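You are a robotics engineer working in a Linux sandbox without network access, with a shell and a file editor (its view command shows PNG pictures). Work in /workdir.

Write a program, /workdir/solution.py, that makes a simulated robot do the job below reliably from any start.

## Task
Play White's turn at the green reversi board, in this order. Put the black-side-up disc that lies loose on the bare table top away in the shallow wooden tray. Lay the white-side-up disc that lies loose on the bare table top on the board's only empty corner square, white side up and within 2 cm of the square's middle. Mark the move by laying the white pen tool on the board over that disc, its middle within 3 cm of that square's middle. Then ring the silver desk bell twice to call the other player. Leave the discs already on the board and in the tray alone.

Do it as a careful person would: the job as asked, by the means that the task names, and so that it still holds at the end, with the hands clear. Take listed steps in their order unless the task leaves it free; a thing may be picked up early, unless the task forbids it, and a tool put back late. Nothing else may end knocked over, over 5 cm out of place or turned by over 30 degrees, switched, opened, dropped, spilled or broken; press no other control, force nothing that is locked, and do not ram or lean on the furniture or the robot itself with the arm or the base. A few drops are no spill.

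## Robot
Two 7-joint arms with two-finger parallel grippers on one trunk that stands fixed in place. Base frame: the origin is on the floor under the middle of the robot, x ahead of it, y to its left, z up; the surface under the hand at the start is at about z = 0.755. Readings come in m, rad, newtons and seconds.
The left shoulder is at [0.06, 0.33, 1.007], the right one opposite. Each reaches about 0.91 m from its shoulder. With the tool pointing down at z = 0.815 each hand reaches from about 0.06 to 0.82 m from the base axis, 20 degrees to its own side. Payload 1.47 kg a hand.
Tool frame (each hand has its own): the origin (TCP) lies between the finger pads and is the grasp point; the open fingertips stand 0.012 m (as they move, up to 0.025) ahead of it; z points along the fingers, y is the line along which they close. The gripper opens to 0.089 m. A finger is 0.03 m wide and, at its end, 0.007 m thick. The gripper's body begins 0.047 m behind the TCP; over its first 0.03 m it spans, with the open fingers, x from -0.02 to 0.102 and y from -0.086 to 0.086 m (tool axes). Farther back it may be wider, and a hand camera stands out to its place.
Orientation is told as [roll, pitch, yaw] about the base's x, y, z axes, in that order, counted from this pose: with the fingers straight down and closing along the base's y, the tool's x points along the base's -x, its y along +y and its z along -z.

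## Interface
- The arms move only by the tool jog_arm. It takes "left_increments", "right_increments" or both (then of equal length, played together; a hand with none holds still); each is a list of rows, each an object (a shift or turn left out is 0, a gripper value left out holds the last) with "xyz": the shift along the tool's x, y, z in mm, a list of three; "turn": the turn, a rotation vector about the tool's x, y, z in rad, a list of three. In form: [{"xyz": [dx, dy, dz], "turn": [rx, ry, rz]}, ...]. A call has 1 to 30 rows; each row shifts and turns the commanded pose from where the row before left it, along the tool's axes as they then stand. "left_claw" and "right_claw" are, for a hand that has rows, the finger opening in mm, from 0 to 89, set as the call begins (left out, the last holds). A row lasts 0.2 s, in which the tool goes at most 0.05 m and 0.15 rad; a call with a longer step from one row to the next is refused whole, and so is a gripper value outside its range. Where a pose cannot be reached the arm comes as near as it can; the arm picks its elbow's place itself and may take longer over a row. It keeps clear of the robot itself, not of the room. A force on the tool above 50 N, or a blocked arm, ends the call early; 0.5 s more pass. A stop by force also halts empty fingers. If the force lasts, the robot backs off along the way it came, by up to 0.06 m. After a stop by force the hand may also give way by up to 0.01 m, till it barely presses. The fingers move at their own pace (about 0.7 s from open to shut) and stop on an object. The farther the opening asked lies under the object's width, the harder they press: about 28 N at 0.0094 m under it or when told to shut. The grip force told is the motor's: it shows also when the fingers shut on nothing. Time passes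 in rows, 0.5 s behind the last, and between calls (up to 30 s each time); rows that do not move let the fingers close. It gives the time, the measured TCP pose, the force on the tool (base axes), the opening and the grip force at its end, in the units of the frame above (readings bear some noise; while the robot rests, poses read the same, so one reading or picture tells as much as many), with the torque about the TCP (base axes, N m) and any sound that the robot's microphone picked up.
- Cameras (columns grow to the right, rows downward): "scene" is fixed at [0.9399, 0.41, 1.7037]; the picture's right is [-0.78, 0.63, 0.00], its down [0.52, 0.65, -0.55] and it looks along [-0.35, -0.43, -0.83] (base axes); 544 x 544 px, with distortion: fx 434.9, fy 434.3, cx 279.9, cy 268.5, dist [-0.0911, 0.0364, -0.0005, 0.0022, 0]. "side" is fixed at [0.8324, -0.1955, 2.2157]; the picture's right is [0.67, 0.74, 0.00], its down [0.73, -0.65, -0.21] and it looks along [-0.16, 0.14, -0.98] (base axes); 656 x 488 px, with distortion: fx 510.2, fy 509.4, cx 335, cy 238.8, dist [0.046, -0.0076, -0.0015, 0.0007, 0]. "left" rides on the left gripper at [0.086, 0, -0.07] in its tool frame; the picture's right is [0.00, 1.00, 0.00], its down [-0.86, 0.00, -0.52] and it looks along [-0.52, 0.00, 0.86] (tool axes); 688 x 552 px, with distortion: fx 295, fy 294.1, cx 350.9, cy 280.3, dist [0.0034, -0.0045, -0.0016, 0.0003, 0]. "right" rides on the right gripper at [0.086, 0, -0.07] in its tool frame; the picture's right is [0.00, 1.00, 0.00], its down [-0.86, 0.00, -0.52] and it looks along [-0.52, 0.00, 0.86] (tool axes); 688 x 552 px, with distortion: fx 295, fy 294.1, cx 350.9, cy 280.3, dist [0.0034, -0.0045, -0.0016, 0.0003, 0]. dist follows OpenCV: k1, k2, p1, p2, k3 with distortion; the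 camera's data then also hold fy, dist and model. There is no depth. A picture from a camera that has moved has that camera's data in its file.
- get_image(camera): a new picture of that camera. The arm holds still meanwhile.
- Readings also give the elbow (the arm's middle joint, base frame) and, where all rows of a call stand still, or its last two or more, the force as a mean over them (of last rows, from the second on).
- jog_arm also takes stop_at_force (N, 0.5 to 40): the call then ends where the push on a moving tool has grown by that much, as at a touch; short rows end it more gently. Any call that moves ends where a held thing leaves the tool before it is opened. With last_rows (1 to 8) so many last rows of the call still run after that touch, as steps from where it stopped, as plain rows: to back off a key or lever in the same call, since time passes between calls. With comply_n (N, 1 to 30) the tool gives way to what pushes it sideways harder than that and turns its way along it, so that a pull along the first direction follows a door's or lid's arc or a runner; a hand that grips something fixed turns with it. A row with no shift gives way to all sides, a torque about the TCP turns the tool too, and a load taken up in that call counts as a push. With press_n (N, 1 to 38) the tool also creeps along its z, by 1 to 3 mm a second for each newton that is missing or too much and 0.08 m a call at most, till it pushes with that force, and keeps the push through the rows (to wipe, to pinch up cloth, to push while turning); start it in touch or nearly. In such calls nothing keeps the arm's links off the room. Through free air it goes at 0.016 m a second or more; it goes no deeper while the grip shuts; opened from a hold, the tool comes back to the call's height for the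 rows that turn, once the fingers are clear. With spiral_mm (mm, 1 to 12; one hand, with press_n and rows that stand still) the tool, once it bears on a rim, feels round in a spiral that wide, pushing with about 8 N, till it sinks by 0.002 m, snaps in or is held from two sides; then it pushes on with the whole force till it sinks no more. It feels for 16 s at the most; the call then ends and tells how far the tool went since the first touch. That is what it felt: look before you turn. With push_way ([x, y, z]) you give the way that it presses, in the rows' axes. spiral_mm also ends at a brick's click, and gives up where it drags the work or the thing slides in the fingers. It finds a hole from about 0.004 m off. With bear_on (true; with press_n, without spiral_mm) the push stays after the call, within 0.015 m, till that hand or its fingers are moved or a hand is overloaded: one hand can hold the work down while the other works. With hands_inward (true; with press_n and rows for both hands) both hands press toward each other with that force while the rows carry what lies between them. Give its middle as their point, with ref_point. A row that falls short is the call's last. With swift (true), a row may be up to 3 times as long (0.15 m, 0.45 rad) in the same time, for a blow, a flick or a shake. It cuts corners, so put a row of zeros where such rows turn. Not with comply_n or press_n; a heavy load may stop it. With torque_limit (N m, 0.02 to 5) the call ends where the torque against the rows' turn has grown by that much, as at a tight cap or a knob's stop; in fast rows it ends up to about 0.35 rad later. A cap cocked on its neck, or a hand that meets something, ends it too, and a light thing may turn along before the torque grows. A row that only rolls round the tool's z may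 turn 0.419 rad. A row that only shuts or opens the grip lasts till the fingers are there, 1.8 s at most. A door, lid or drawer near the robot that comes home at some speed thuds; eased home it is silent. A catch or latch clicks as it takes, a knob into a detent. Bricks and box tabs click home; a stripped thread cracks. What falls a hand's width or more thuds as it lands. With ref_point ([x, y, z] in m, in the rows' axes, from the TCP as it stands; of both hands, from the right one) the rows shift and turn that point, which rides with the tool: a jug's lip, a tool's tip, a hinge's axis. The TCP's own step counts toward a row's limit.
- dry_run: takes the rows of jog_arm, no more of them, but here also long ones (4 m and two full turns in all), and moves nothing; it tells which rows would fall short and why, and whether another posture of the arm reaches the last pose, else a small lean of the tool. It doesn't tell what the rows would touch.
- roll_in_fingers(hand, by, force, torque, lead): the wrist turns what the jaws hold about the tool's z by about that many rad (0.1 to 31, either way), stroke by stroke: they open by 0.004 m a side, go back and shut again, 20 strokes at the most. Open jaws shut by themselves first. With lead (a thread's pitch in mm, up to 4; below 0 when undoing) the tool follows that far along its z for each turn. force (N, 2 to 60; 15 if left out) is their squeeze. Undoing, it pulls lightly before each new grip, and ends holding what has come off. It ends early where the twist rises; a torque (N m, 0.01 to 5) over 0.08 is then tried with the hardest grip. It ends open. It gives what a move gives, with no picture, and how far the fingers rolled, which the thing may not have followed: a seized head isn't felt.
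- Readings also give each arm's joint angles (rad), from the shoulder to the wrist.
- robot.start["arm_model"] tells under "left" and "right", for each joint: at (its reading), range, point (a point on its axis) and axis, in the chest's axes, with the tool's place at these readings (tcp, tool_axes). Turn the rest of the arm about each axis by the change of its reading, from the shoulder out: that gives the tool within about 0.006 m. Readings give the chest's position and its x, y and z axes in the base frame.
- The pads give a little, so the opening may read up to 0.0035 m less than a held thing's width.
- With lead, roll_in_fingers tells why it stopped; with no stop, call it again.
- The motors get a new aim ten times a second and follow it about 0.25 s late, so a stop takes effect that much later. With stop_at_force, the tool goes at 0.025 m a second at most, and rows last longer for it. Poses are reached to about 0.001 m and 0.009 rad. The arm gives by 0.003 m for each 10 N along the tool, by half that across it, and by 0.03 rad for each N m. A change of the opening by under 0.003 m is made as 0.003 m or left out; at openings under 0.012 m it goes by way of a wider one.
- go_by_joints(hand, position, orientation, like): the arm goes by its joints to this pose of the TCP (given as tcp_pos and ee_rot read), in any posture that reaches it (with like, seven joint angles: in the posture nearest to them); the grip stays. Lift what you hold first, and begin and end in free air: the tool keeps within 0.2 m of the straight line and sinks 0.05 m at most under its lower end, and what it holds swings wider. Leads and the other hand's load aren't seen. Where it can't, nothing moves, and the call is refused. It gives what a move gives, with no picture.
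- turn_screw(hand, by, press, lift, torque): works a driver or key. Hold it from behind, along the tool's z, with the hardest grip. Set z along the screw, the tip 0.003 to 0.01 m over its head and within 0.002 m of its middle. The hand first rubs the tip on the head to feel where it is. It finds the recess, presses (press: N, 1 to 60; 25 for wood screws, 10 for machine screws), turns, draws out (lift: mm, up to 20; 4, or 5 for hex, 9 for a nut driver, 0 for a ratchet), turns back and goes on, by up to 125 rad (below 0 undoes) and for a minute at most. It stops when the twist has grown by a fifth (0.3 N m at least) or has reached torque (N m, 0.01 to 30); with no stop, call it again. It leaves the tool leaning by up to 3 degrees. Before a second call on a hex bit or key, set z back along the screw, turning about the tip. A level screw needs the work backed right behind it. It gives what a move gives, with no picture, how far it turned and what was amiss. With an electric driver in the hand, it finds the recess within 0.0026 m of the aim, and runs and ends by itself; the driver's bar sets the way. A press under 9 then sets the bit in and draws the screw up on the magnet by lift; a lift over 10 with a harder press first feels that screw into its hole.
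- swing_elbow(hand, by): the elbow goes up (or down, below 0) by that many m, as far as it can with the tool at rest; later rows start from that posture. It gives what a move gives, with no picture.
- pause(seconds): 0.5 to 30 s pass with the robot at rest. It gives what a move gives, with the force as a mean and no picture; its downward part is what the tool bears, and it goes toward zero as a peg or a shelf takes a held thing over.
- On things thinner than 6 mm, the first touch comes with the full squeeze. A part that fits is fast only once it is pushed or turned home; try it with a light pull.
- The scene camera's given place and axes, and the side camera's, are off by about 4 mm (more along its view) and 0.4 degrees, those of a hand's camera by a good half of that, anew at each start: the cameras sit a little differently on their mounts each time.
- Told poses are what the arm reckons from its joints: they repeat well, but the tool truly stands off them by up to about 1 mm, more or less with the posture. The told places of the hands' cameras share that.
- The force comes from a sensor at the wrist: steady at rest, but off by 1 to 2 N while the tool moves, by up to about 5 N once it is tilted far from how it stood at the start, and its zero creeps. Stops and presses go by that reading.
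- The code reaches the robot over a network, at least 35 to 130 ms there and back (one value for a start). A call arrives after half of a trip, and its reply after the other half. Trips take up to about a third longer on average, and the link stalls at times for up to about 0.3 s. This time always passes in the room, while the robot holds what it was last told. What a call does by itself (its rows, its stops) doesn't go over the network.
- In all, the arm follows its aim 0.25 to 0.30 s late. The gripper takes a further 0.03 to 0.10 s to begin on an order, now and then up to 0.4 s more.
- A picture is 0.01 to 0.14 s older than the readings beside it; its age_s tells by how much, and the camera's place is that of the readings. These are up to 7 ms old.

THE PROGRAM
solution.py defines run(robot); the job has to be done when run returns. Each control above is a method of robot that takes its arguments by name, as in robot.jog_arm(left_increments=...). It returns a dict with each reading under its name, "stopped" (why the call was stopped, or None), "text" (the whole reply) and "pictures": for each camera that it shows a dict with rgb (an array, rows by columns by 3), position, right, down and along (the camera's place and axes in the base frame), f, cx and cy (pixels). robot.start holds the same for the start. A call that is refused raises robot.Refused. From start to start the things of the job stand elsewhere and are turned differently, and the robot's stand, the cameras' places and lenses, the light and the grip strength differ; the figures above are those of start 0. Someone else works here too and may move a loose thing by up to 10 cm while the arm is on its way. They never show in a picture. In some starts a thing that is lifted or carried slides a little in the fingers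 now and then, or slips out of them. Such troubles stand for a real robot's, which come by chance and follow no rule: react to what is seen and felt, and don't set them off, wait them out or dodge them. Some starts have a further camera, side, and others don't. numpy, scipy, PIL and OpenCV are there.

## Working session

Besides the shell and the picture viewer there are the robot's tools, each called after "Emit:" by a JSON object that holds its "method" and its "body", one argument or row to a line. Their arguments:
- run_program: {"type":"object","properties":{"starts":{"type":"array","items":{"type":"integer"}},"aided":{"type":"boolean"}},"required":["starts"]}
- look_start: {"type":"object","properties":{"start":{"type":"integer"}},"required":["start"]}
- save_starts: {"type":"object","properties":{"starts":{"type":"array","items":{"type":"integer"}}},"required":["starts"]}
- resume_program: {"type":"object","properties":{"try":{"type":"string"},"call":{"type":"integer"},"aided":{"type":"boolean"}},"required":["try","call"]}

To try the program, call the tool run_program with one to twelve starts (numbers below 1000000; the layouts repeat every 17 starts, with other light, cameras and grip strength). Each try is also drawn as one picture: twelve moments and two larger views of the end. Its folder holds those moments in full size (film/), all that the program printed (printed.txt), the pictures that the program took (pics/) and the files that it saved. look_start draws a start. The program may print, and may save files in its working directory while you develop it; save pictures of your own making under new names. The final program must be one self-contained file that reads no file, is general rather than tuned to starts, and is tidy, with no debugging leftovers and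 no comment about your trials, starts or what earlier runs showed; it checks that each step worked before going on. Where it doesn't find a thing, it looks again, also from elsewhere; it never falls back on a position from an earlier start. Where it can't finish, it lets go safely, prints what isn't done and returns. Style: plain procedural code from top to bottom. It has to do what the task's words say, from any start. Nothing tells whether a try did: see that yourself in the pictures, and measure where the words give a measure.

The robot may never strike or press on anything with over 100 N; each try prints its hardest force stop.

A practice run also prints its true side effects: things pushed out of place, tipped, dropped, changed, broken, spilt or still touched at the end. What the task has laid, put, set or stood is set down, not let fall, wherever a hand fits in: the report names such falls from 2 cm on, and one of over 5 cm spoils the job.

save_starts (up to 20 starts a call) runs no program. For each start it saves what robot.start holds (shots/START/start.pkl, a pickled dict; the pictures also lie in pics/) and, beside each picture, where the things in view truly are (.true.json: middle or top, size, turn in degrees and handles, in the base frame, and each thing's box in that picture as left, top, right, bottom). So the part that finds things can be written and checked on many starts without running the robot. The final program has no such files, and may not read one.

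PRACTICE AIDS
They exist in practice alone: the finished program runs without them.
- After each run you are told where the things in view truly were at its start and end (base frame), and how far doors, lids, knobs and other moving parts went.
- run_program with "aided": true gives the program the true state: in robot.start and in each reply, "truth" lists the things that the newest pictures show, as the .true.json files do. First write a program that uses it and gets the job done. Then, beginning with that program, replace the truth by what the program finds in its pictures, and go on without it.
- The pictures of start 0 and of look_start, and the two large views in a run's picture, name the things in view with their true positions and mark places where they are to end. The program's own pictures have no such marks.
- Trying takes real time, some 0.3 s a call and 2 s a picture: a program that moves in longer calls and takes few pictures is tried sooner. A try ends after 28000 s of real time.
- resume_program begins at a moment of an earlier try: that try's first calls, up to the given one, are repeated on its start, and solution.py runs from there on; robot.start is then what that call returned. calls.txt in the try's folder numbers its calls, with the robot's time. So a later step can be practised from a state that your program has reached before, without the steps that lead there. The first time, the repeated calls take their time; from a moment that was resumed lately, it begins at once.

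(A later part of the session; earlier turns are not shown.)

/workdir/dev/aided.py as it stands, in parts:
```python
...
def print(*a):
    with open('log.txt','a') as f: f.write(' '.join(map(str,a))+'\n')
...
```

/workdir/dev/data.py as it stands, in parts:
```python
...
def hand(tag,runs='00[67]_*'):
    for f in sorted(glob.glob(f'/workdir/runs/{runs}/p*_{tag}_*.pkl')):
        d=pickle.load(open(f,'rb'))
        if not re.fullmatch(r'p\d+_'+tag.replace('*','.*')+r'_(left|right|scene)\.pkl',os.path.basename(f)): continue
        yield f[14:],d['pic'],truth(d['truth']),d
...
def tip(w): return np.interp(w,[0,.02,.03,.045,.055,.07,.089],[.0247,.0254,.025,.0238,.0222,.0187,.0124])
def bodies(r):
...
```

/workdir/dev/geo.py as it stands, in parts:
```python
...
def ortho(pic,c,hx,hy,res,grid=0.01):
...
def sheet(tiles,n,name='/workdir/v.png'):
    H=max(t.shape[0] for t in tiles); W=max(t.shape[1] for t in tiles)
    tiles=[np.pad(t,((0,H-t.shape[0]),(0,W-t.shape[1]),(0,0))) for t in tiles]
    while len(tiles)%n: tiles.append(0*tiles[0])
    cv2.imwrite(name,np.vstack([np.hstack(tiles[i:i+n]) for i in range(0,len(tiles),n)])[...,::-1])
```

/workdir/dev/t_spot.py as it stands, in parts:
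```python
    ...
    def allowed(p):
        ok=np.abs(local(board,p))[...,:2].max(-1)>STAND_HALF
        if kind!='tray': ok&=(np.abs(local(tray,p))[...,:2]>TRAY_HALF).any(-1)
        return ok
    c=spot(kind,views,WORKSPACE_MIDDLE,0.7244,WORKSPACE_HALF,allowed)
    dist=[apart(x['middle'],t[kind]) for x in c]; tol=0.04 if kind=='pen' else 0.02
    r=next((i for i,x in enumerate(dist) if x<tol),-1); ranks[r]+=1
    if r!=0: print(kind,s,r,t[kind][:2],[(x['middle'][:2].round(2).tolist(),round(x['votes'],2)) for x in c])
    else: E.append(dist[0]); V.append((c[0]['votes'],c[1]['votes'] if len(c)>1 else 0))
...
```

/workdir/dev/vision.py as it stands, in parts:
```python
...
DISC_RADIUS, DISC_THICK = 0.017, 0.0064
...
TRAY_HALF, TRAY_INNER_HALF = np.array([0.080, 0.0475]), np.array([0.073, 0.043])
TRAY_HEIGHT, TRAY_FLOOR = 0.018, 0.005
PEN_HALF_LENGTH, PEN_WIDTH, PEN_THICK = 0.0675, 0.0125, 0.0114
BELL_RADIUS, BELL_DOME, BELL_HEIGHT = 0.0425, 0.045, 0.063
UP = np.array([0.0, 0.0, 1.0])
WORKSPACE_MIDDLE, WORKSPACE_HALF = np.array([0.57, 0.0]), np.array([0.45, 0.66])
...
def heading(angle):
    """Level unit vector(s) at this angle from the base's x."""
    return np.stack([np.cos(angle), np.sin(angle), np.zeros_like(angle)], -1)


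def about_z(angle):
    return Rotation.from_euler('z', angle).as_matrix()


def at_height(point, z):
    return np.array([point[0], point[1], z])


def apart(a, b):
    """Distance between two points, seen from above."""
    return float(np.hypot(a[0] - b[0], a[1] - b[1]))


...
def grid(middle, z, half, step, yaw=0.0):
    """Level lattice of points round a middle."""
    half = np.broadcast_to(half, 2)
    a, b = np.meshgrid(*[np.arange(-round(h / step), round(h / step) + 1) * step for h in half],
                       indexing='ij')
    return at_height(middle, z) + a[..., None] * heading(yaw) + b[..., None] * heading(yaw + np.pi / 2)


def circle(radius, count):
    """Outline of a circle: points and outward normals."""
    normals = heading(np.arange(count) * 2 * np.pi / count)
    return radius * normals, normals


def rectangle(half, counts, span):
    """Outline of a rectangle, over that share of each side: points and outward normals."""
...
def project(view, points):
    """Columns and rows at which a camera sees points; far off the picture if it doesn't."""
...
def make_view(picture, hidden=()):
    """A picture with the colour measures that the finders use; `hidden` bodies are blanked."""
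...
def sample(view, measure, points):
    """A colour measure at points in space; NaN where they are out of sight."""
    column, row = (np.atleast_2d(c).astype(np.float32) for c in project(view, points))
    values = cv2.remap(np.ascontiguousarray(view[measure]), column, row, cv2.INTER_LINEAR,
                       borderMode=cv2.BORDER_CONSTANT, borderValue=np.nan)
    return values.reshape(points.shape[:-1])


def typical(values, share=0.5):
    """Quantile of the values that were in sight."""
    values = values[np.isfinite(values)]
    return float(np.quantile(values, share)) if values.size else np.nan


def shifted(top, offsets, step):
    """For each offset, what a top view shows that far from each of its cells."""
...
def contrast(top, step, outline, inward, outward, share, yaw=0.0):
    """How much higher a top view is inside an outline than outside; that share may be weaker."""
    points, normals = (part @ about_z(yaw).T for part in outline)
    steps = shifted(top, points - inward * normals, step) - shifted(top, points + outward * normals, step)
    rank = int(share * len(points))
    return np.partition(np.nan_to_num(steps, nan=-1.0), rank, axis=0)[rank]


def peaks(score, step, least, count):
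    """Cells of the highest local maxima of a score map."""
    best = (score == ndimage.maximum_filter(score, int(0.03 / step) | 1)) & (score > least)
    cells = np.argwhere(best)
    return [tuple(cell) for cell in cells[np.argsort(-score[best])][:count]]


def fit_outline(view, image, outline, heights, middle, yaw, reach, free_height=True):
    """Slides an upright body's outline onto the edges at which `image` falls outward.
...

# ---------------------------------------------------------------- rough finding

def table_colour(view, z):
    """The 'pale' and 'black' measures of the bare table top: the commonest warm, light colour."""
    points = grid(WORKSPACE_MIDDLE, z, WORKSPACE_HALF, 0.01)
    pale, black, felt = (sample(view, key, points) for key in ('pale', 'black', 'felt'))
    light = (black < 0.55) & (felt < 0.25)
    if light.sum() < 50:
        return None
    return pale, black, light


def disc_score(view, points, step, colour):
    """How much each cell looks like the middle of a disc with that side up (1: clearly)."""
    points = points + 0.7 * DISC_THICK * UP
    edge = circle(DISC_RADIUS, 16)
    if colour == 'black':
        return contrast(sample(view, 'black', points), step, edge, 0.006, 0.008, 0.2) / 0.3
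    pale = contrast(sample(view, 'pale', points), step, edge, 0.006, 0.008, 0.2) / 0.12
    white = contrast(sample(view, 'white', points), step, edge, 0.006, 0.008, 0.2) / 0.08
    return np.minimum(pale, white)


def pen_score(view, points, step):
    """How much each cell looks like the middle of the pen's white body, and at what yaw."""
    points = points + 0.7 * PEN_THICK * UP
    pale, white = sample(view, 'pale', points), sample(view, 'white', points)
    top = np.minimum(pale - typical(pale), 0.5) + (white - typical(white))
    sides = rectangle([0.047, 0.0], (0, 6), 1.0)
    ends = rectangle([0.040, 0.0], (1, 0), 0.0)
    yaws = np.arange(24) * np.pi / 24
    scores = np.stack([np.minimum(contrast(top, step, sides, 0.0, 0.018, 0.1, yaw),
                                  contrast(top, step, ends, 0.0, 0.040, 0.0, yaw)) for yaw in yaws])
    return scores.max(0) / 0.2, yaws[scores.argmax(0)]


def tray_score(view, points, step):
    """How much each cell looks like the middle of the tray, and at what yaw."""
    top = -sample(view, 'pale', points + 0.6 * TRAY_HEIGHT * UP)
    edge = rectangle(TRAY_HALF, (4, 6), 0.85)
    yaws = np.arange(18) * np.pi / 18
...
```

View /workdir/v.png

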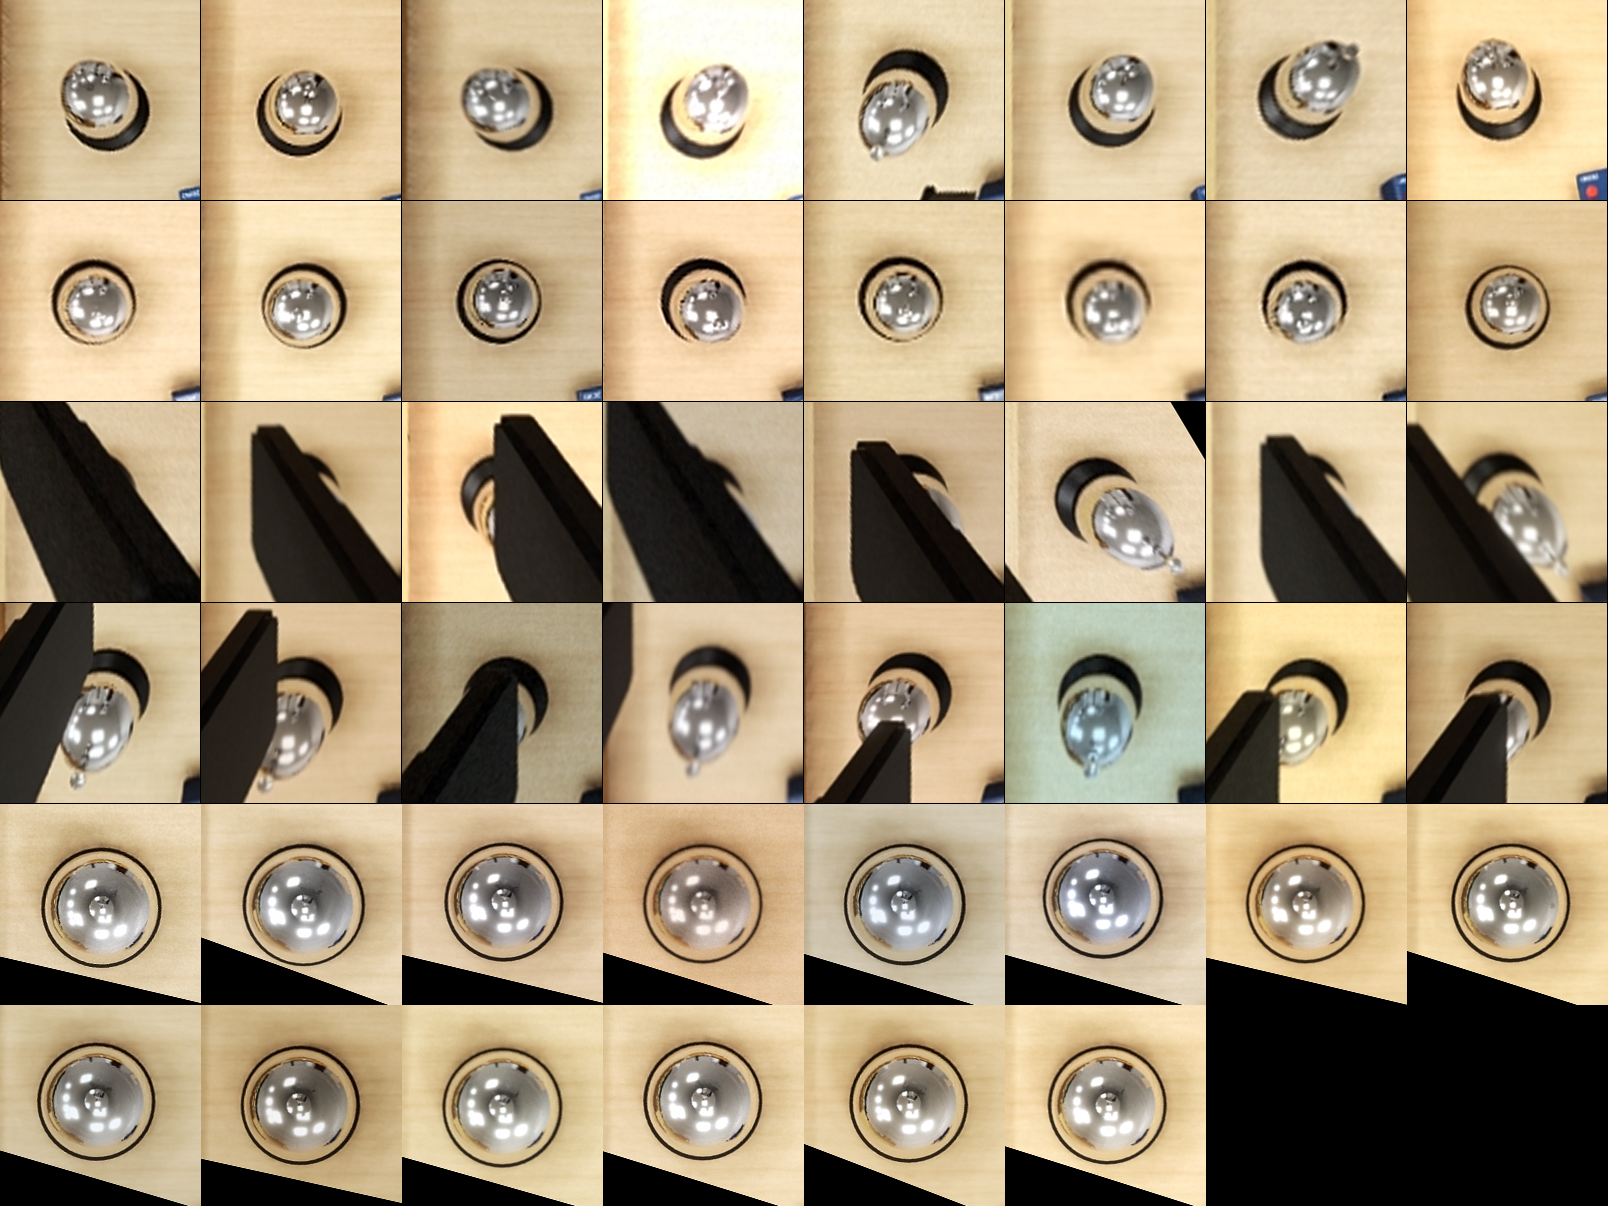

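```bash
cd /workdir; python - <<'E'
s=open('dev/vision.py').read()
i=s.index("# ---------------------------------------------------------------- rough finding")
s=s[:i]+'''# ---------------------------------------------------------------- rough finding

def darkest(view, points):
    """The 'black' measure round each point, so that thin dark lines count in full."""
    return np.fmax.reduce([sample(view, 'black', points + nudge) for nudge in circle(0.0012, 5)[0]])


def disc_score(view, points, step, colour):
    """How much each cell looks like the middle of a disc with that side up (1: clearly)."""
    top = sample(view, colour, points + 0.7 * DISC_THICK * UP)
    score = contrast(top, step, circle(DISC_RADIUS, 16), 0.006, 0.008, 0.2)
    if colour == 'black':
        ring = contrast(darkest(view, points + DISC_THICK * UP), step, circle(DISC_RADIUS, 16), 0.001, 0.009, 0.2)
        score = np.maximum(score, ring)
    return score / 0.3


def pen_score(view, points, step):
    """How much each cell looks like the middle of the pen's white body, and at what yaw."""
    top = sample(view, 'white', points + 0.7 * PEN_THICK * UP)
    sides = rectangle([0.047, 0.0], (0, 6), 1.0)
    ends = rectangle([0.040, 0.0], (1, 0), 0.0)
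    yaws = np.arange(24) * np.pi / 24
    scores = np.stack([np.minimum(contrast(top, step, sides, 0.0, 0.018, 0.35, yaw),
                                  contrast(top, step, ends, 0.0, 0.042, 0.0, yaw)) for yaw in yaws])
    return scores.max(0) / 0.2, yaws[scores.argmax(0)]


def tray_score(view, points, step):
    """How much each cell looks like the middle of the tray, and at what yaw."""
    top = -sample(view, 'pale', points + 0.6 * TRAY_HEIGHT * UP)
    edge = rectangle(TRAY_HALF, (4, 6), 0.85)
    yaws = np.arange(18) * np.pi / 18
    scores = np.stack([contrast(top, step, edge, 0.009, 0.016, 0.15, yaw) for yaw in yaws])
    return scores.max(0) / 0.25, yaws[scores.argmax(0)]


def bell_score(view, points, step):
    """How much each cell looks like the bell: a black foot, a band that mirrors the table, a grey dome."""
    def ranked(top, radius, rank):
        return np.sort(np.nan_to_num(shifted(top, circle(radius, 12)[0], step), nan=9.0), axis=0)[rank]

    foot = contrast(darkest(view, points + 0.004 * UP), step, circle(BELL_RADIUS, 24), 0.002, 0.012, 0.6)
    wood = ranked(sample(view, 'pale', points), BELL_RADIUS + 0.014, 4)
    band = ranked(sample(view, 'pale', points + 0.02 * UP), BELL_RADIUS - 0.008, 3) - wood
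    dome = sample(view, 'pale', points + BELL_DOME * UP)
    grey, blue = ranked(dome, 0.015, 2) - wood, ranked(dome, 0.015, 9) - wood
    shine = ranked(sample(view, 'bright', points + BELL_DOME * UP), 0.015, 3)
    return np.min([foot / 0.25, (0.2 - band) / 0.15, grey / 0.15, (1.0 - blue) / 0.2, (shine - 0.15) / 0.15], axis=0)


def spot(kind, views, points, allowed=True, count=4):
    """Likely places of a thing among a lattice of points, by the votes of the views, the best first."""
    step = apart(points[0, 0], points[0, 1])
    votes = np.zeros(points.shape[:2])
    yaws, strongest = np.zeros_like(votes), np.zeros_like(votes)
    for view in views:
        if kind == 'pen':
            score, yaw = pen_score(view, points, step)
        elif kind == 'tray':
            score, yaw = tray_score(view, points, step)
        elif kind == 'bell':
            score, yaw = bell_score(view, points, step), 0.0
        else:
            score, yaw = disc_score(view, points, step, kind), 0.0
        score = np.tanh(np.maximum(score, 0))
        votes += ndimage.gaussian_filter(ndimage.maximum_filter(score, 5), 1) + 0.2 * score
        yaws, strongest = np.where(score > strongest, yaw, yaws), np.maximum(score, strongest)
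    return [{'kind': kind, 'middle': points[cell], 'yaw': yaws[cell], 'votes': votes[cell]}
            for cell in peaks(votes * allowed, step, 0.3, count)]


# ---------------------------------------------------------------- close measuring

def measure_disc(view, rough):
    """The disc from its outline in a close view, or None if no disc with that side up is there."""
    middle, _, support = fit_outline(view, view[rough['kind']], circle(DISC_RADIUS, 48),
                                     (DISC_THICK / 2, DISC_THICK), rough['middle'], 0.0, 0.008)
    ring = middle + circle(DISC_RADIUS - 0.0015, 24)[0] + DISC_THICK * UP
    dark = darkest(view, ring) > 0.65
    face = sample(view, 'white', middle + circle(0.012, 24)[0] + DISC_THICK * UP)
    if rough['kind'] == 'black':
        right_side_up = dark.mean() > 0.6
    else:
        right_side_up = typical(face, 0.2) > 0.4
    return dict(rough, middle=middle, support=support, ok=right_side_up, face=typical(face,0.2), dark=dark.mean())


def measure_tray(view, rough):
    """The tray from the outline of its rim in a close view, or None."""
    middle, yaw, support = fit_outline(view, -view['pale'], rectangle(TRAY_HALF, (12, 20), 0.75),
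                                       (TRAY_HEIGHT, TRAY_HEIGHT), rough['middle'], rough['yaw'], 0.012)
    return dict(rough, middle=middle, yaw=yaw, support=support)


def measure_bell(view, rough):
    """The bell from the outline of its foot in a close view, or None."""
    middle, _, support = fit_outline(view, view['black'], circle(BELL_RADIUS, 64), (0.0, 0.004),
                                     rough['middle'], 0.0, 0.009)
    return dict(rough, middle=middle, support=support)


def measure_pen(view, rough):
    """The pen from the sides and ends of its white body in a close view, or None; its x leads to the tip."""
    sides = rectangle([0.036, PEN_WIDTH / 2], (0, 24), 1.0)
    middle, yaw, support = fit_outline(view, view['white'], sides, (0.0, PEN_THICK), rough['middle'],
                                       rough['yaw'], 0.009, free_height=False)
    step = 0.001
    strip = sample(view, 'white', grid(middle, middle[2] + PEN_THICK, (0.1, 0.016), step, yaw))
    level = (typical(strip[75:125, 13:20]) + typical(strip[:, [0, -1]])) / 2
    share = (strip[:, 12:21] > level).mean(1)
    runs, _ = ndimage.label(ndimage.binary_closing(share > 0.2, np.ones(9)))
    body = np.flatnonzero(runs == max(runs[100], 1))
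    if not body.size:
        return None
    taper = share[body[:14]].mean() - share[body[-14:]].mean()
    middle = middle + (body.mean() - 100) * step * heading(yaw)
    return dict(rough, middle=middle, yaw=yaw + np.pi * (taper < 0), support=support, length=len(body), taper=taper)
'''
open('dev/vision.py','w').write(s)
s=open('dev/t_spot.py').read()
s=s.replace("c=spot(kind,views,WORKSPACE_MIDDLE,0.7244,WORKSPACE_HALF,allowed)","P=grid(WORKSPACE_MIDDLE,0.7244,WORKSPACE_HALF,0.003); c=spot(kind,views,P,allowed(P))")
s=s.replace("if r!=0: print(kind,s,r,t[kind][:2],[(x['middle'][:2].round(2).tolist(),round(x['votes'],2)) for x in c])","if r!=0: sum(ranks.values())-ranks[0]<5 and print(kind,s,r,t[kind][:2],[(x['middle'][:2].round(2).tolist(),round(float(x['votes']),2)) for x in c[:3]])")
open('dev/t_spot.py','w').write(s)
E
(python dev/t_spot.py black,white,pen,tray,bell scene,side,left,right 2>&1 | cut -c1-170 | tail -40) > /tmp/a.txt & (python dev/t_spot.py black,white,pen,tray,bell scene,left,right 2>&1 | cut -c1-170 | tail -60) > /tmp/b.txt; wait; cat /tmp/a.txt; echo; cat /tmp/b.txt
```

```text
black Counter({0: 77}) 0.0081 t 0.26 votes [2.32 3.46 4.53] second [1.8  2.35 2.66]
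white Counter({0: 77}) 0.0078 t 0.11 votes [2.02 3.18 4.09] second [1.34 1.64 2.13]
pen 0 -1 [ 0.353 -0.011] [([0.39, 0.04], 2.18), ([0.86, 0.28], 1.83), ([0.74, 0.15], 1.63)]
pen 1 1 [ 0.333 -0.013] [([0.37, 0.05], 3.26), ([0.33, 0.0], 3.14), ([0.59, 0.1], 1.74)]
pen 10 2 [ 0.276 -0.07 ] [([0.45, 0.01], 2.51), ([0.47, 0.04], 2.27), ([0.27, -0.05], 2.08)]
pen 12 1 [ 0.286 -0.061] [([0.88, 0.24], 2.39), ([0.29, -0.04], 2.19), ([0.59, 0.05], 1.91)]
pen Counter({0: 62, 1: 7, 2: 5, -1: 2, 3: 1}) 0.0271 t 1.69 votes [2.04 2.22 3.29] second [2.33 3.08 3.42]
tray Counter({0: 77}) 0.012 t 1.51 votes [2.93 3.27 4.18] second [1.11 1.32 1.53]
bell 7 2 [0.74 0.12] [([0.86, 0.24], 2.38), ([0.86, 0.22], 2.17), ([0.74, 0.12], 2.0)]
bell 14 1 [0.79 0.07] [([0.91, 0.19], 2.54), ([0.78, 0.07], 2.21), ([0.92, 0.17], 1.8)]
bell 18 2 [0.74 0.17] [([0.85, 0.29], 2.37), ([0.88, 0.29], 2.21), ([0.74, 0.16], 2.18)]
bell 26 1 [0.74 0.12] [([0.86, 0.24], 2.58), ([0.74, 0.12], 2.13), ([0.88, 0.22], 2.08)]
bell Counter({0: 67, 1: 8, 2: 2}) 0.0117 t 0.64 votes [2.13 2.85 3.23] second [2.41 2.77 3.07]

black 40 2 [0.377 0.124] [([0.88, 0.21], 1.56), ([0.88, 0.25], 1.24), ([0.37, 0.11], 1.17)]
black Counter({0: 76, 2: 1}) 0.01 t 0.19 votes [1.97 2.32 3.42] second [1.32 2.09 2.31]
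white 40 1 [0.44 0.  ] [([0.93, 0.23], 1.17), ([0.43, -0.01], 1.02), ([0.79, 0.13], 0.96)]
white Counter({0: 76, 1: 1}) 0.0095 t 0.09 votes [1.82 2.16 3.08] second [1.   1.21 1.54]
pen 0 3 [ 0.353 -0.011] [([0.39, 0.04], 1.76), ([0.43, 0.03], 1.58), ([0.77, 0.19], 1.26)]
pen 1 1 [ 0.333 -0.013] [([0.37, 0.05], 2.25), ([0.33, 0.0], 2.01), ([0.59, 0.1], 1.41)]
pen 10 3 [ 0.276 -0.07 ] [([0.45, 0.01], 1.84), ([0.47, 0.04], 1.68), ([0.85, 0.26], 1.11)]
pen 12 2 [ 0.286 -0.061] [([0.88, 0.24], 1.64), ([0.59, 0.05], 1.33), ([0.3, -0.04], 1.09)]
pen Counter({0: 53, -1: 10, 1: 5, 2: 5, 3: 4}) 0.0271 t 1.25 votes [1.55 1.97 2.23] second [1.69 2.22 2.76]
tray Counter({0: 77}) 0.0144 t 1.03 votes [1.79 2.2  3.16] second [0.87 1.06 1.29]
bell 7 2 [0.74 0.12] [([0.86, 0.24], 1.55), ([0.58, -0.64], 1.17), ([0.75, 0.1], 1.09)]
bell 12 2 [0.74 0.12] [([0.88, 0.24], 1.59), ([0.86, 0.24], 1.36), ([0.75, 0.13], 1.34)]
bell 14 2 [0.79 0.07] [([0.91, 0.19], 1.53), ([0.94, 0.18], 1.16), ([0.78, 0.07], 1.09)]
bell 18 3 [0.74 0.17] [([0.85, 0.28], 1.44), ([0.88, 0.29], 1.35), ([0.59, -0.6], 1.11)]
bell Counter({0: 64, 1: 7, 2: 4, 3: 1, -1: 1}) 0.0106 t 0.37 votes [1.48 1.92 2.16] second [1.62 1.86 2.06]
```

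```bash
cd /workdir; python - <<'E'
s=open('dev/vision.py').read()
s=s.replace("contrast(top, step, sides, 0.0, 0.018, 0.35, yaw)","contrast(top, step, sides, 0.0, 0.018, 0.1, yaw)")
s=s.replace('''    grey, blue = ranked(dome, 0.015, 2) - wood, ranked(dome, 0.015, 9) - wood
''','''    grey = ranked(dome, 0.015, 2) - wood
    blue = np.maximum(ranked(dome, 0.015, 10), ranked(dome, 0.028, 10)) - wood
''')
s=s.replace("BELL_RADIUS + 0.014, 4)","BELL_RADIUS + 0.014, 3)").replace("(1.0 - blue) / 0.2","(0.95 - blue) / 0.2")
open('dev/vision.py','w').write(s)
E
(python dev/t_spot.py pen,bell scene,side,left,right 2>&1 | cut -c1-170 | tail -40) > /tmp/a.txt & (python dev/t_spot.py pen,bell scene,left,right 2>&1 | cut -c1-170 | tail -60) > /tmp/b.txt; wait; cat /tmp/a.txt; echo; cat /tmp/b.txt
cat > dev/t_fine.py <<'E'
import sys,time; sys.path.insert(0,'/workdir/dev')
from data import *; from vision import *
np.set_printoptions(suppress=True,linewidth=200,precision=2)
M={'black':measure_disc,'white':measure_disc,'tray':measure_tray,'bell':measure_bell,'pen':measure_pen}
for kind,tag in [a.split(':') for a in sys.argv[1:]]:
    rows=[]
    for f,p,t,d in hand(tag):
        v=make_view(p,bodies(d['reading'])); true=t[kind].copy()
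        true[2]={'tray':0.7244,'bell':0.7244,'pen':true[2]-0.0057}.get(kind,true[2]-0.0032)
        P=grid(true,true[2]+0.002,0.025 if 'done' in tag else 0.13,0.003) if 'done' not in tag else grid(true,true[2],0.13,0.003)
        c=spot(kind,[v],P,np.linalg.norm(P-true,axis=-1)<(0.03 if 'done' in tag or 'over' in tag else 1))
        r=[i for i,x in enumerate(c) if apart(x['middle'],true)<0.035]
        if not r: print(f,'not spotted',[(x['middle'].round(2),x['votes']) for x in c[:1]]); continue
        m=M[kind](v,c[r[0]])
        if m is None: print(f,'None'); continue
        e=(m['middle']-true)*1000; ex=[]
        if kind=='pen':
            e=e@about_z(t['pen_yaw']); ex=[np.degrees((m['yaw']-t['pen_yaw']+np.pi)%(2*np.pi)-np.pi),m['length'],m['taper']]
        if kind=='tray': ex=[np.degrees(m['yaw']%np.pi-np.pi/2)]
        if kind in('black','white'): ex=[m['ok'],m['face'],m['dark']]
        rows.append(np.r_[r[0],c[r[0]]['votes'],e,m['support'],ex])
    a=np.array(rows); print(kind,tag,len(a),'\n  mean',a.mean(0),'\n  std ',a.std(0),'\n  min ',a.min(0),'\n  max ',a.max(0))
E
python dev/t_fine.py black:black_high black:black_low black:black_over black:black_done white:white_high white:white_low white:white_over white:white_done tray:tray tray:black_over bell:bell pen:pen_high pen:pen_low pen:pen_done 2>&1 | cut -c1-170
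```

```text
pen Counter({0: 77}) 0.0278 t 2.01 votes [1.12 1.93 3.2 ] second [0.89 1.13 2.74]
bell 14 1 [0.79 0.07] [([0.91, 0.2], 2.28), ([0.78, 0.07], 2.19), ([0.65, -0.63], 1.28)]
bell 18 1 [0.74 0.17] [([0.86, 0.29], 2.37), ([0.74, 0.16], 2.2), ([0.44, -0.26], 0.82)]
bell 26 1 [0.74 0.12] [([0.88, 0.25], 2.33), ([0.74, 0.12], 2.14), ([0.61, -0.58], 1.26)]
bell 61 1 [0.74 0.12] [([0.85, 0.24], 2.19), ([0.74, 0.12], 2.17), ([0.6, -0.59], 1.11)]
bell Counter({0: 72, 1: 5}) 0.0112 t 0.64 votes [1.97 2.18 3.21] second [1.92 2.25 2.65]

pen 57 -1 [ 0.323 -0.063] [([0.91, 0.26], 0.62), ([0.82, 0.15], 0.47), ([0.83, 0.16], 0.45)]
pen 63 -1 [ 0.286 -0.061] [([0.31, -0.02], 0.43), ([0.31, -0.09], 0.41), ([0.46, 0.14], 0.4)]
pen Counter({0: 75, -1: 2}) 0.034 t 1.51 votes [0.92 1.06 2.18] second [0.73 1.   1.42]
bell 7 1 [0.74 0.12] [([0.85, 0.24], 1.13), ([0.75, 0.1], 1.09), ([0.62, -0.59], 0.91)]
bell 14 2 [0.79 0.07] [([0.91, 0.19], 1.39), ([0.93, 0.19], 1.09), ([0.78, 0.06], 1.09)]
bell 18 2 [0.74 0.17] [([0.85, 0.29], 1.43), ([0.89, 0.29], 1.1), ([0.74, 0.16], 1.08)]
bell 26 1 [0.74 0.12] [([0.88, 0.24], 1.51), ([0.74, 0.11], 1.06), ([0.62, -0.59], 0.8)]
bell Counter({0: 67, 2: 6, 1: 4}) 0.0179 t 0.49 votes [1.07 1.35 2.15] second [1.18 1.58 1.81]
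/workdir/dev/t_fine.py:22: RuntimeWarning: Mean of empty slice.
  a=np.array(rows); print(kind,tag,len(a),'\n  mean',a.mean(0),'\n  std ',a.std(0),'\n  min ',a.min(0),'\n  max ',a.max(0))
numpy/_core/_methods.py:144: RuntimeWarning: invalid value encountered in s
  ret = ret.dtype.type(ret / rcount)
numpy/_core/_methods.py:222: RuntimeWarning: Degrees of freedom <= 0 for sl
  ret = _var(a, axis=axis, dtype=dtype, out=out, ddof=ddof,
numpy/_core/_methods.py:180: RuntimeWarning: invalid value encountered in d
  arrmean = um.true_divide(arrmean, div, out=arrmean,
numpy/_core/_methods.py:214: RuntimeWarning: invalid value encountered in s
  ret = ret.dtype.type(ret / rcount)
black black_high 17 
  mean [ 0.    1.18  0.3   0.21 -2.94  1.    1.    0.06  1.  ] 
  std  [0.   0.   2.11 1.88 2.28 0.   0.   0.   0.  ] 
  min  [ 0.    1.18 -4.32 -2.23 -5.44  1.    1.    0.05  1.  ] 
  max  [0.   1.19 4.06 3.13 2.67 1.   1.   0.07 1.  ]
black black_low 16 
  mean [ 0.    1.17  0.8   0.59 -3.53  0.99  1.    0.06  1.  ] 
  std  [0.   0.   3.61 2.81 1.92 0.02 0.   0.01 0.  ] 
  min  [ 0.    1.17 -5.73 -2.16 -5.83  0.92  1.    0.05  1.  ] 
  max  [0.   1.19 8.96 9.23 1.58 1.   1.   0.07 1.  ]
006_start0/p05_black_over_left.pkl not spotted []
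006_start14/p05_black_over_left.pkl not spotted []
007_start1/p05_black_over_left.pkl not spotted []
007_start10/p05_black_over_left.pkl not spotted []
007_start11/p05_black_over_left.pkl not spotted []
007_start13/p05_black_over_left.pkl not spotted []
007_start2/p05_black_over_left.pkl not spotted []
007_start3/p05_black_over_left.pkl not spotted []
007_start4/p05_black_over_left.pkl not spotted []
007_start5/p08_black_over_left.pkl not spotted []
007_start6/p05_black_over_left.pkl not spotted []
007_start7/p05_black_over_left.pkl not spotted []
007_start8/p10_black_over_left.pkl not spotted []
007_start9/p05_black_over_left.pkl not spotted []
Traceback (most recent call last):
  File "/workdir/dev/t_fine.py", line 22, in <module>
    a=np.array(rows); print(kind,tag,len(a),'\n  mean',a.mean(0),'\n  std ',a.std(0),'\n  min ',a.min(0),'\n  max ',a.max(0))
                                                                                                ~~~~~^^^
ValueError: zero-size array to reduction operation minimum which has no identity
```

```bash
cd /workdir; sed -i "s/        r=\[i for i,x in enumerate(c)/        if 'over' in tag and kind!='tray': c=[{'kind':kind,'middle':true+[.002,.002,0],'yaw':t['pen_yaw'],'votes':0}]\n&/; s/    a=np.array(rows); print(kind,tag,len(a),.*/    a=np.array(rows); len(a) and print(kind,tag,len(a),'\\\\n  mean',a.mean(0),' std',a.std(0),'\\\\n  min ',a.min(0),' max',a.max(0))/" dev/t_fine.py
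python dev/t_fine.py black:black_over black:black_done white:white_high white:white_low white:white_over white:white_done tray:tray tray:black_done tray:black_over bell:bell pen:pen_high pen:pen_low pen:pen_done 2>&1 | cut -c1-190
```

```text
black black_over 14 
  mean [ 0.    0.    3.59  0.29 -6.95  0.68  0.64  0.2   0.75]  std [0.   0.   9.73 1.84 7.53 0.02 0.48 0.2  0.27] 
  min  [  0.     0.    -5.82  -2.52 -19.89   0.62   0.     0.05   0.29]  max [ 0.    0.   19.75  3.86  2.73  0.71  1.    0.57  1.  ]
black black_done 14 
  mean [ 0.    1.16 -0.19  0.37 -2.37  0.88  1.    0.06  1.  ]  std [0.   0.02 1.84 1.74 2.27 0.05 0.   0.01 0.  ] 
  min  [ 0.    1.11 -3.98 -3.11 -4.97  0.79  1.    0.05  1.  ]  max [0.   1.19 3.01 3.05 3.07 0.96 1.   0.07 1.  ]
white white_high 19 
  mean [ 0.05  1.08 -0.58 -0.33 -0.73  1.    1.    0.85  0.  ]  std [0.22 0.03 1.79 1.54 2.04 0.   0.   0.07 0.  ] 
  min  [ 0.    1.02 -4.03 -3.38 -3.95  1.    1.    0.71  0.  ]  max [1.   1.15 2.99 2.47 3.88 1.   1.   0.95 0.  ]
006_start0/p09_white_low_right.pkl not spotted []
007_start11/p09_white_low_right.pkl not spotted []
007_start2/p09_white_low_right.pkl not spotted []
white white_low 15 
  mean [ 0.    1.07  1.02 -0.54 -3.13  0.79  1.    0.8   0.  ]  std [0.   0.03 2.13 1.53 2.8  0.07 0.   0.05 0.01] 
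  min  [ 0.    1.03 -2.13 -3.34 -9.76  0.56  1.    0.7   0.  ]  max [0.   1.15 5.69 1.72 2.34 0.88 1.   0.89 0.04]
white white_over 14 
  mean [ 0.    0.    1.84  0.14 -2.74  0.62  0.79  0.54  0.09]  std [0.   0.   4.5  1.35 5.38 0.05 0.41 0.13 0.12] 
  min  [  0.     0.    -3.46  -2.84 -13.48   0.52   0.     0.38   0.  ]  max [ 0.    0.   10.51  2.26  5.35  0.75  1.    0.75  0.38]
white white_done 14 
  mean [0.   1.12 0.02 0.1  3.11 1.   1.   0.89 0.  ]  std [0.   0.04 1.66 1.34 1.85 0.01 0.   0.08 0.  ] 
  min  [ 0.    1.05 -2.76 -1.79 -0.5   0.98  1.    0.73  0.  ]  max [0.   1.17 2.23 2.52 6.88 1.   1.   0.99 0.  ]
tray tray 14 
  mean [ 0.    0.67 -0.15 -0.56 -9.01  0.85 -0.06]  std [0.   0.23 1.83 1.8  2.28 0.08 0.16] 
  min  [  0.     0.31  -3.19  -2.92 -12.38   0.64  -0.3 ]  max [ 0.    1.04  2.68  2.62 -4.56  0.97  0.23]
006_start14/p06_black_done_left.pkl not spotted []
007_start1/p06_black_done_left.pkl not spotted []
007_start4/p06_black_done_left.pkl not spotted []
007_start5/p09_black_done_left.pkl not spotted []
007_start7/p06_black_done_left.pkl not spotted []
tray black_done 9 
  mean [ 0.    1.17 -5.17  0.04 -8.7   0.92 -0.07]  std [0.   0.01 1.67 1.51 1.63 0.03 0.18] 
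  min  [  0.     1.15  -8.71  -3.12 -11.09   0.86  -0.34]  max [ 0.    1.18 -2.75  2.34 -5.36  0.95  0.23]
006_start0/p05_black_over_left.pkl not spotted []
006_start14/p05_black_over_left.pkl not spotted []
007_start1/p05_black_over_left.pkl not spotted []
007_start10/p05_black_over_left.pkl not spotted []
007_start11/p05_black_over_left.pkl not spotted []
007_start13/p05_black_over_left.pkl not spotted []
007_start2/p05_black_over_left.pkl not spotted []
007_start3/p05_black_over_left.pkl not spotted []
007_start4/p05_black_over_left.pkl not spotted []
007_start6/p05_black_over_left.pkl not spotted []
007_start8/p10_black_over_left.pkl not spotted []
007_start9/p05_black_over_left.pkl not spotted []
tray black_over 2 
  mean [ 0.    0.64  0.76  0.43 -8.47  0.67 -0.  ]  std [0.   0.19 0.79 2.55 0.45 0.   0.04] 
  min  [ 0.    0.45 -0.02 -2.12 -8.92  0.67 -0.05]  max [ 0.    0.83  1.55  2.98 -8.02  0.67  0.04]
bell bell 14 
  mean [ 0.    1.13 -0.84  0.21 -1.64  1.  ]  std [0.   0.02 1.7  1.54 2.26 0.  ] 
  min  [ 0.    1.09 -4.26 -2.96 -4.93  1.  ]  max [0.   1.16 2.33 2.99 3.58 1.  ]
006_start0/p16_pen_high_right.pkl not spotted []
006_start14/p13_pen_high_right.pkl not spotted []
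007_start4/p13_pen_high_right.pkl not spotted []
007_start7/p18_pen_high_right.pkl not spotted []
007_start7/p23_pen_high_right.pkl not spotted []
007_start8/p18_pen_high_right.pkl not spotted []
pen pen_high 9 
  mean [  0.     1.14 -11.28  -3.59   2.     1.    -0.05 107.56  -0.66]  std [0.   0.02 1.38 1.23 0.   0.   0.2  1.17 0.02] 
  min  [  0.     1.11 -13.5   -5.34   2.     1.    -0.41 106.    -0.67]  max [  0.     1.16  -9.5   -1.61   2.     1.     0.18 110.    -0.61]
006_start0/p17_pen_low_right.pkl not spotted []
006_start14/p14_pen_low_right.pkl not spotted []
007_start1/p14_pen_low_right.pkl not spotted []
007_start10/p14_pen_low_right.pkl not spotted []
007_start11/p16_pen_low_right.pkl not spotted []
007_start13/p14_pen_low_right.pkl not spotted []
007_start2/p16_pen_low_right.pkl not spotted []
007_start3/p14_pen_low_right.pkl not spotted []
007_start4/p14_pen_low_right.pkl not spotted []
007_start5/p17_pen_low_right.pkl not spotted []
007_start6/p14_pen_low_right.pkl not spotted []
007_start7/p19_pen_low_right.pkl not spotted []
007_start7/p24_pen_low_right.pkl not spotted []
007_start8/p19_pen_low_right.pkl not spotted []
007_start9/p14_pen_low_right.pkl not spotted []
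pen pen_done 14 
  mean [  0.     1.03   0.84  -3.12   0.     0.74  -2.77 119.71   0.33]  std [ 0.    0.21  6.    1.94  0.    0.28  6.1  26.19  0.53] 
  min  [  0.     0.51 -10.26  -6.36   0.     0.12 -19.7   54.    -0.56]  max [  0.     1.19  16.05   1.77   0.     1.     0.63 134.     0.71]
```

```bash
cd /workdir; cat > dev/t2.py <<'E'
import sys,time; sys.path.insert(0,'/workdir/dev')
from data import *; from vision import *; import geo
tiles=[]
for tag in('tray','black_done','black_over'):
 for f,p,t,d in list(hand(tag))[1:5]:
    v=make_view(p,bodies(d['reading'])); c=at_height(t['tray'],0.7244+.018)
    im=geo.ortho(p,c,.075,.11,.0005,0)
    cv2.rectangle(im,(60,55),(380,245),(255,0,0),1)
    P=grid(c,c[2],(.075,.11),.0005)[:300,:440]
    g=np.clip(np.nan_to_num(-sample(v,'pale',P))*200,0,255).astype(np.uint8)
    tiles.append(np.vstack([im[:300,:440],np.dstack([g]*3)]) if tag=='tray' else im)
H=[np.hstack([x[:600,:440] for x in tiles[i:i+4]]) for i in(0,4,8)]
cv2.imwrite('v.png',np.vstack(H)[...,::-1])
E
python dev/t2.py
```

```text
(no output)
```

View /workdir/v.png

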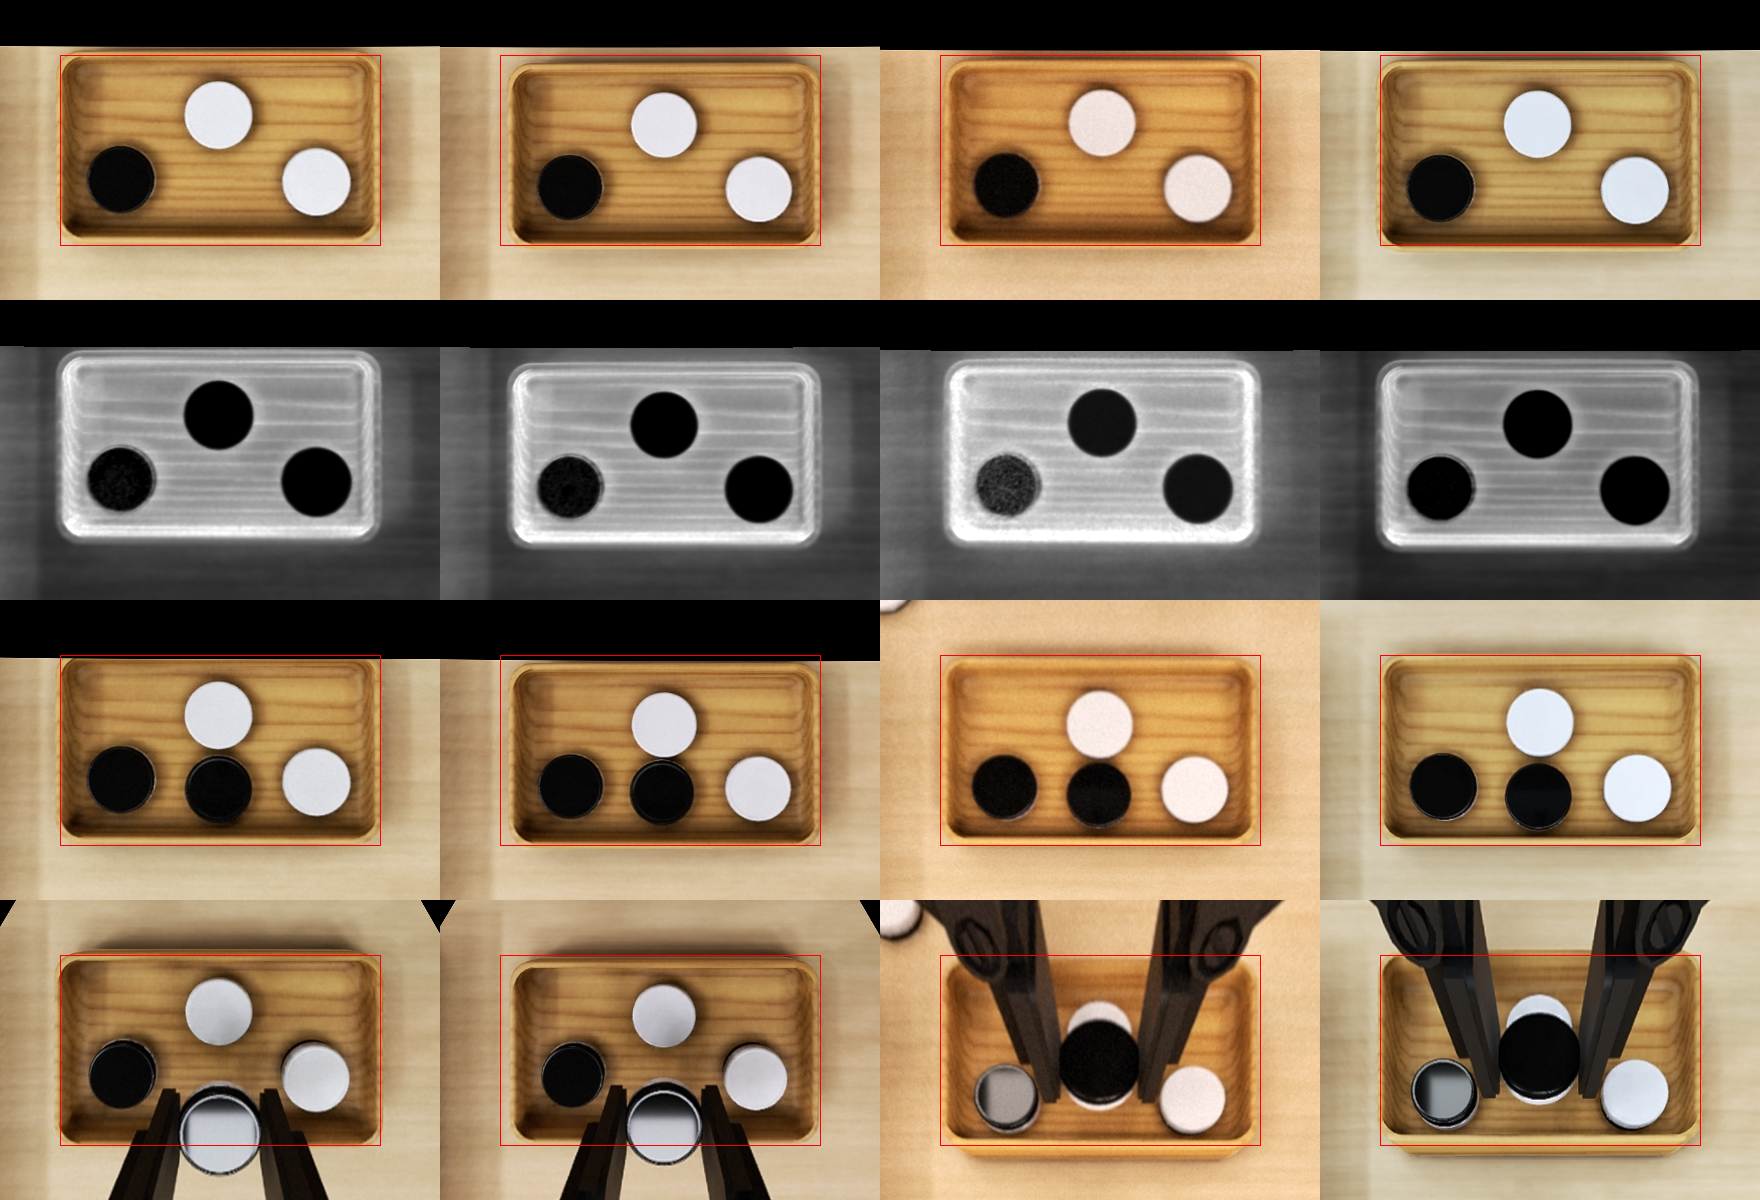

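```bash
cd /workdir; cat > dev/t2.py <<'E'
import sys,time; sys.path.insert(0,'/workdir/dev')
from data import *; from vision import *; import geo
tiles=[]
for tag in('pen_done','pen_high','pen_low'):
 for f,p,t,d in list(hand(tag))[:8]:
    v=make_view(p,bodies(d['reading'])); c=t['pen']+[0,0,.0057]
    P=grid(c,c[2],(.09,.045),.0005,t['pen_yaw'])
    u,w=project(v,P); im=cv2.remap(p['rgb'],u.astype('f4'),w.astype('f4'),cv2.INTER_LINEAR)
    g=np.clip(np.nan_to_num(sample(v,'white',P))*255,0,255).astype(np.uint8)
    tiles.append(np.hstack([im[:,30:-30],np.dstack([g]*3)[:,30:-30]]))
geo.sheet(tiles,8)
E
python dev/t2.py
```

```text
(no output)
```

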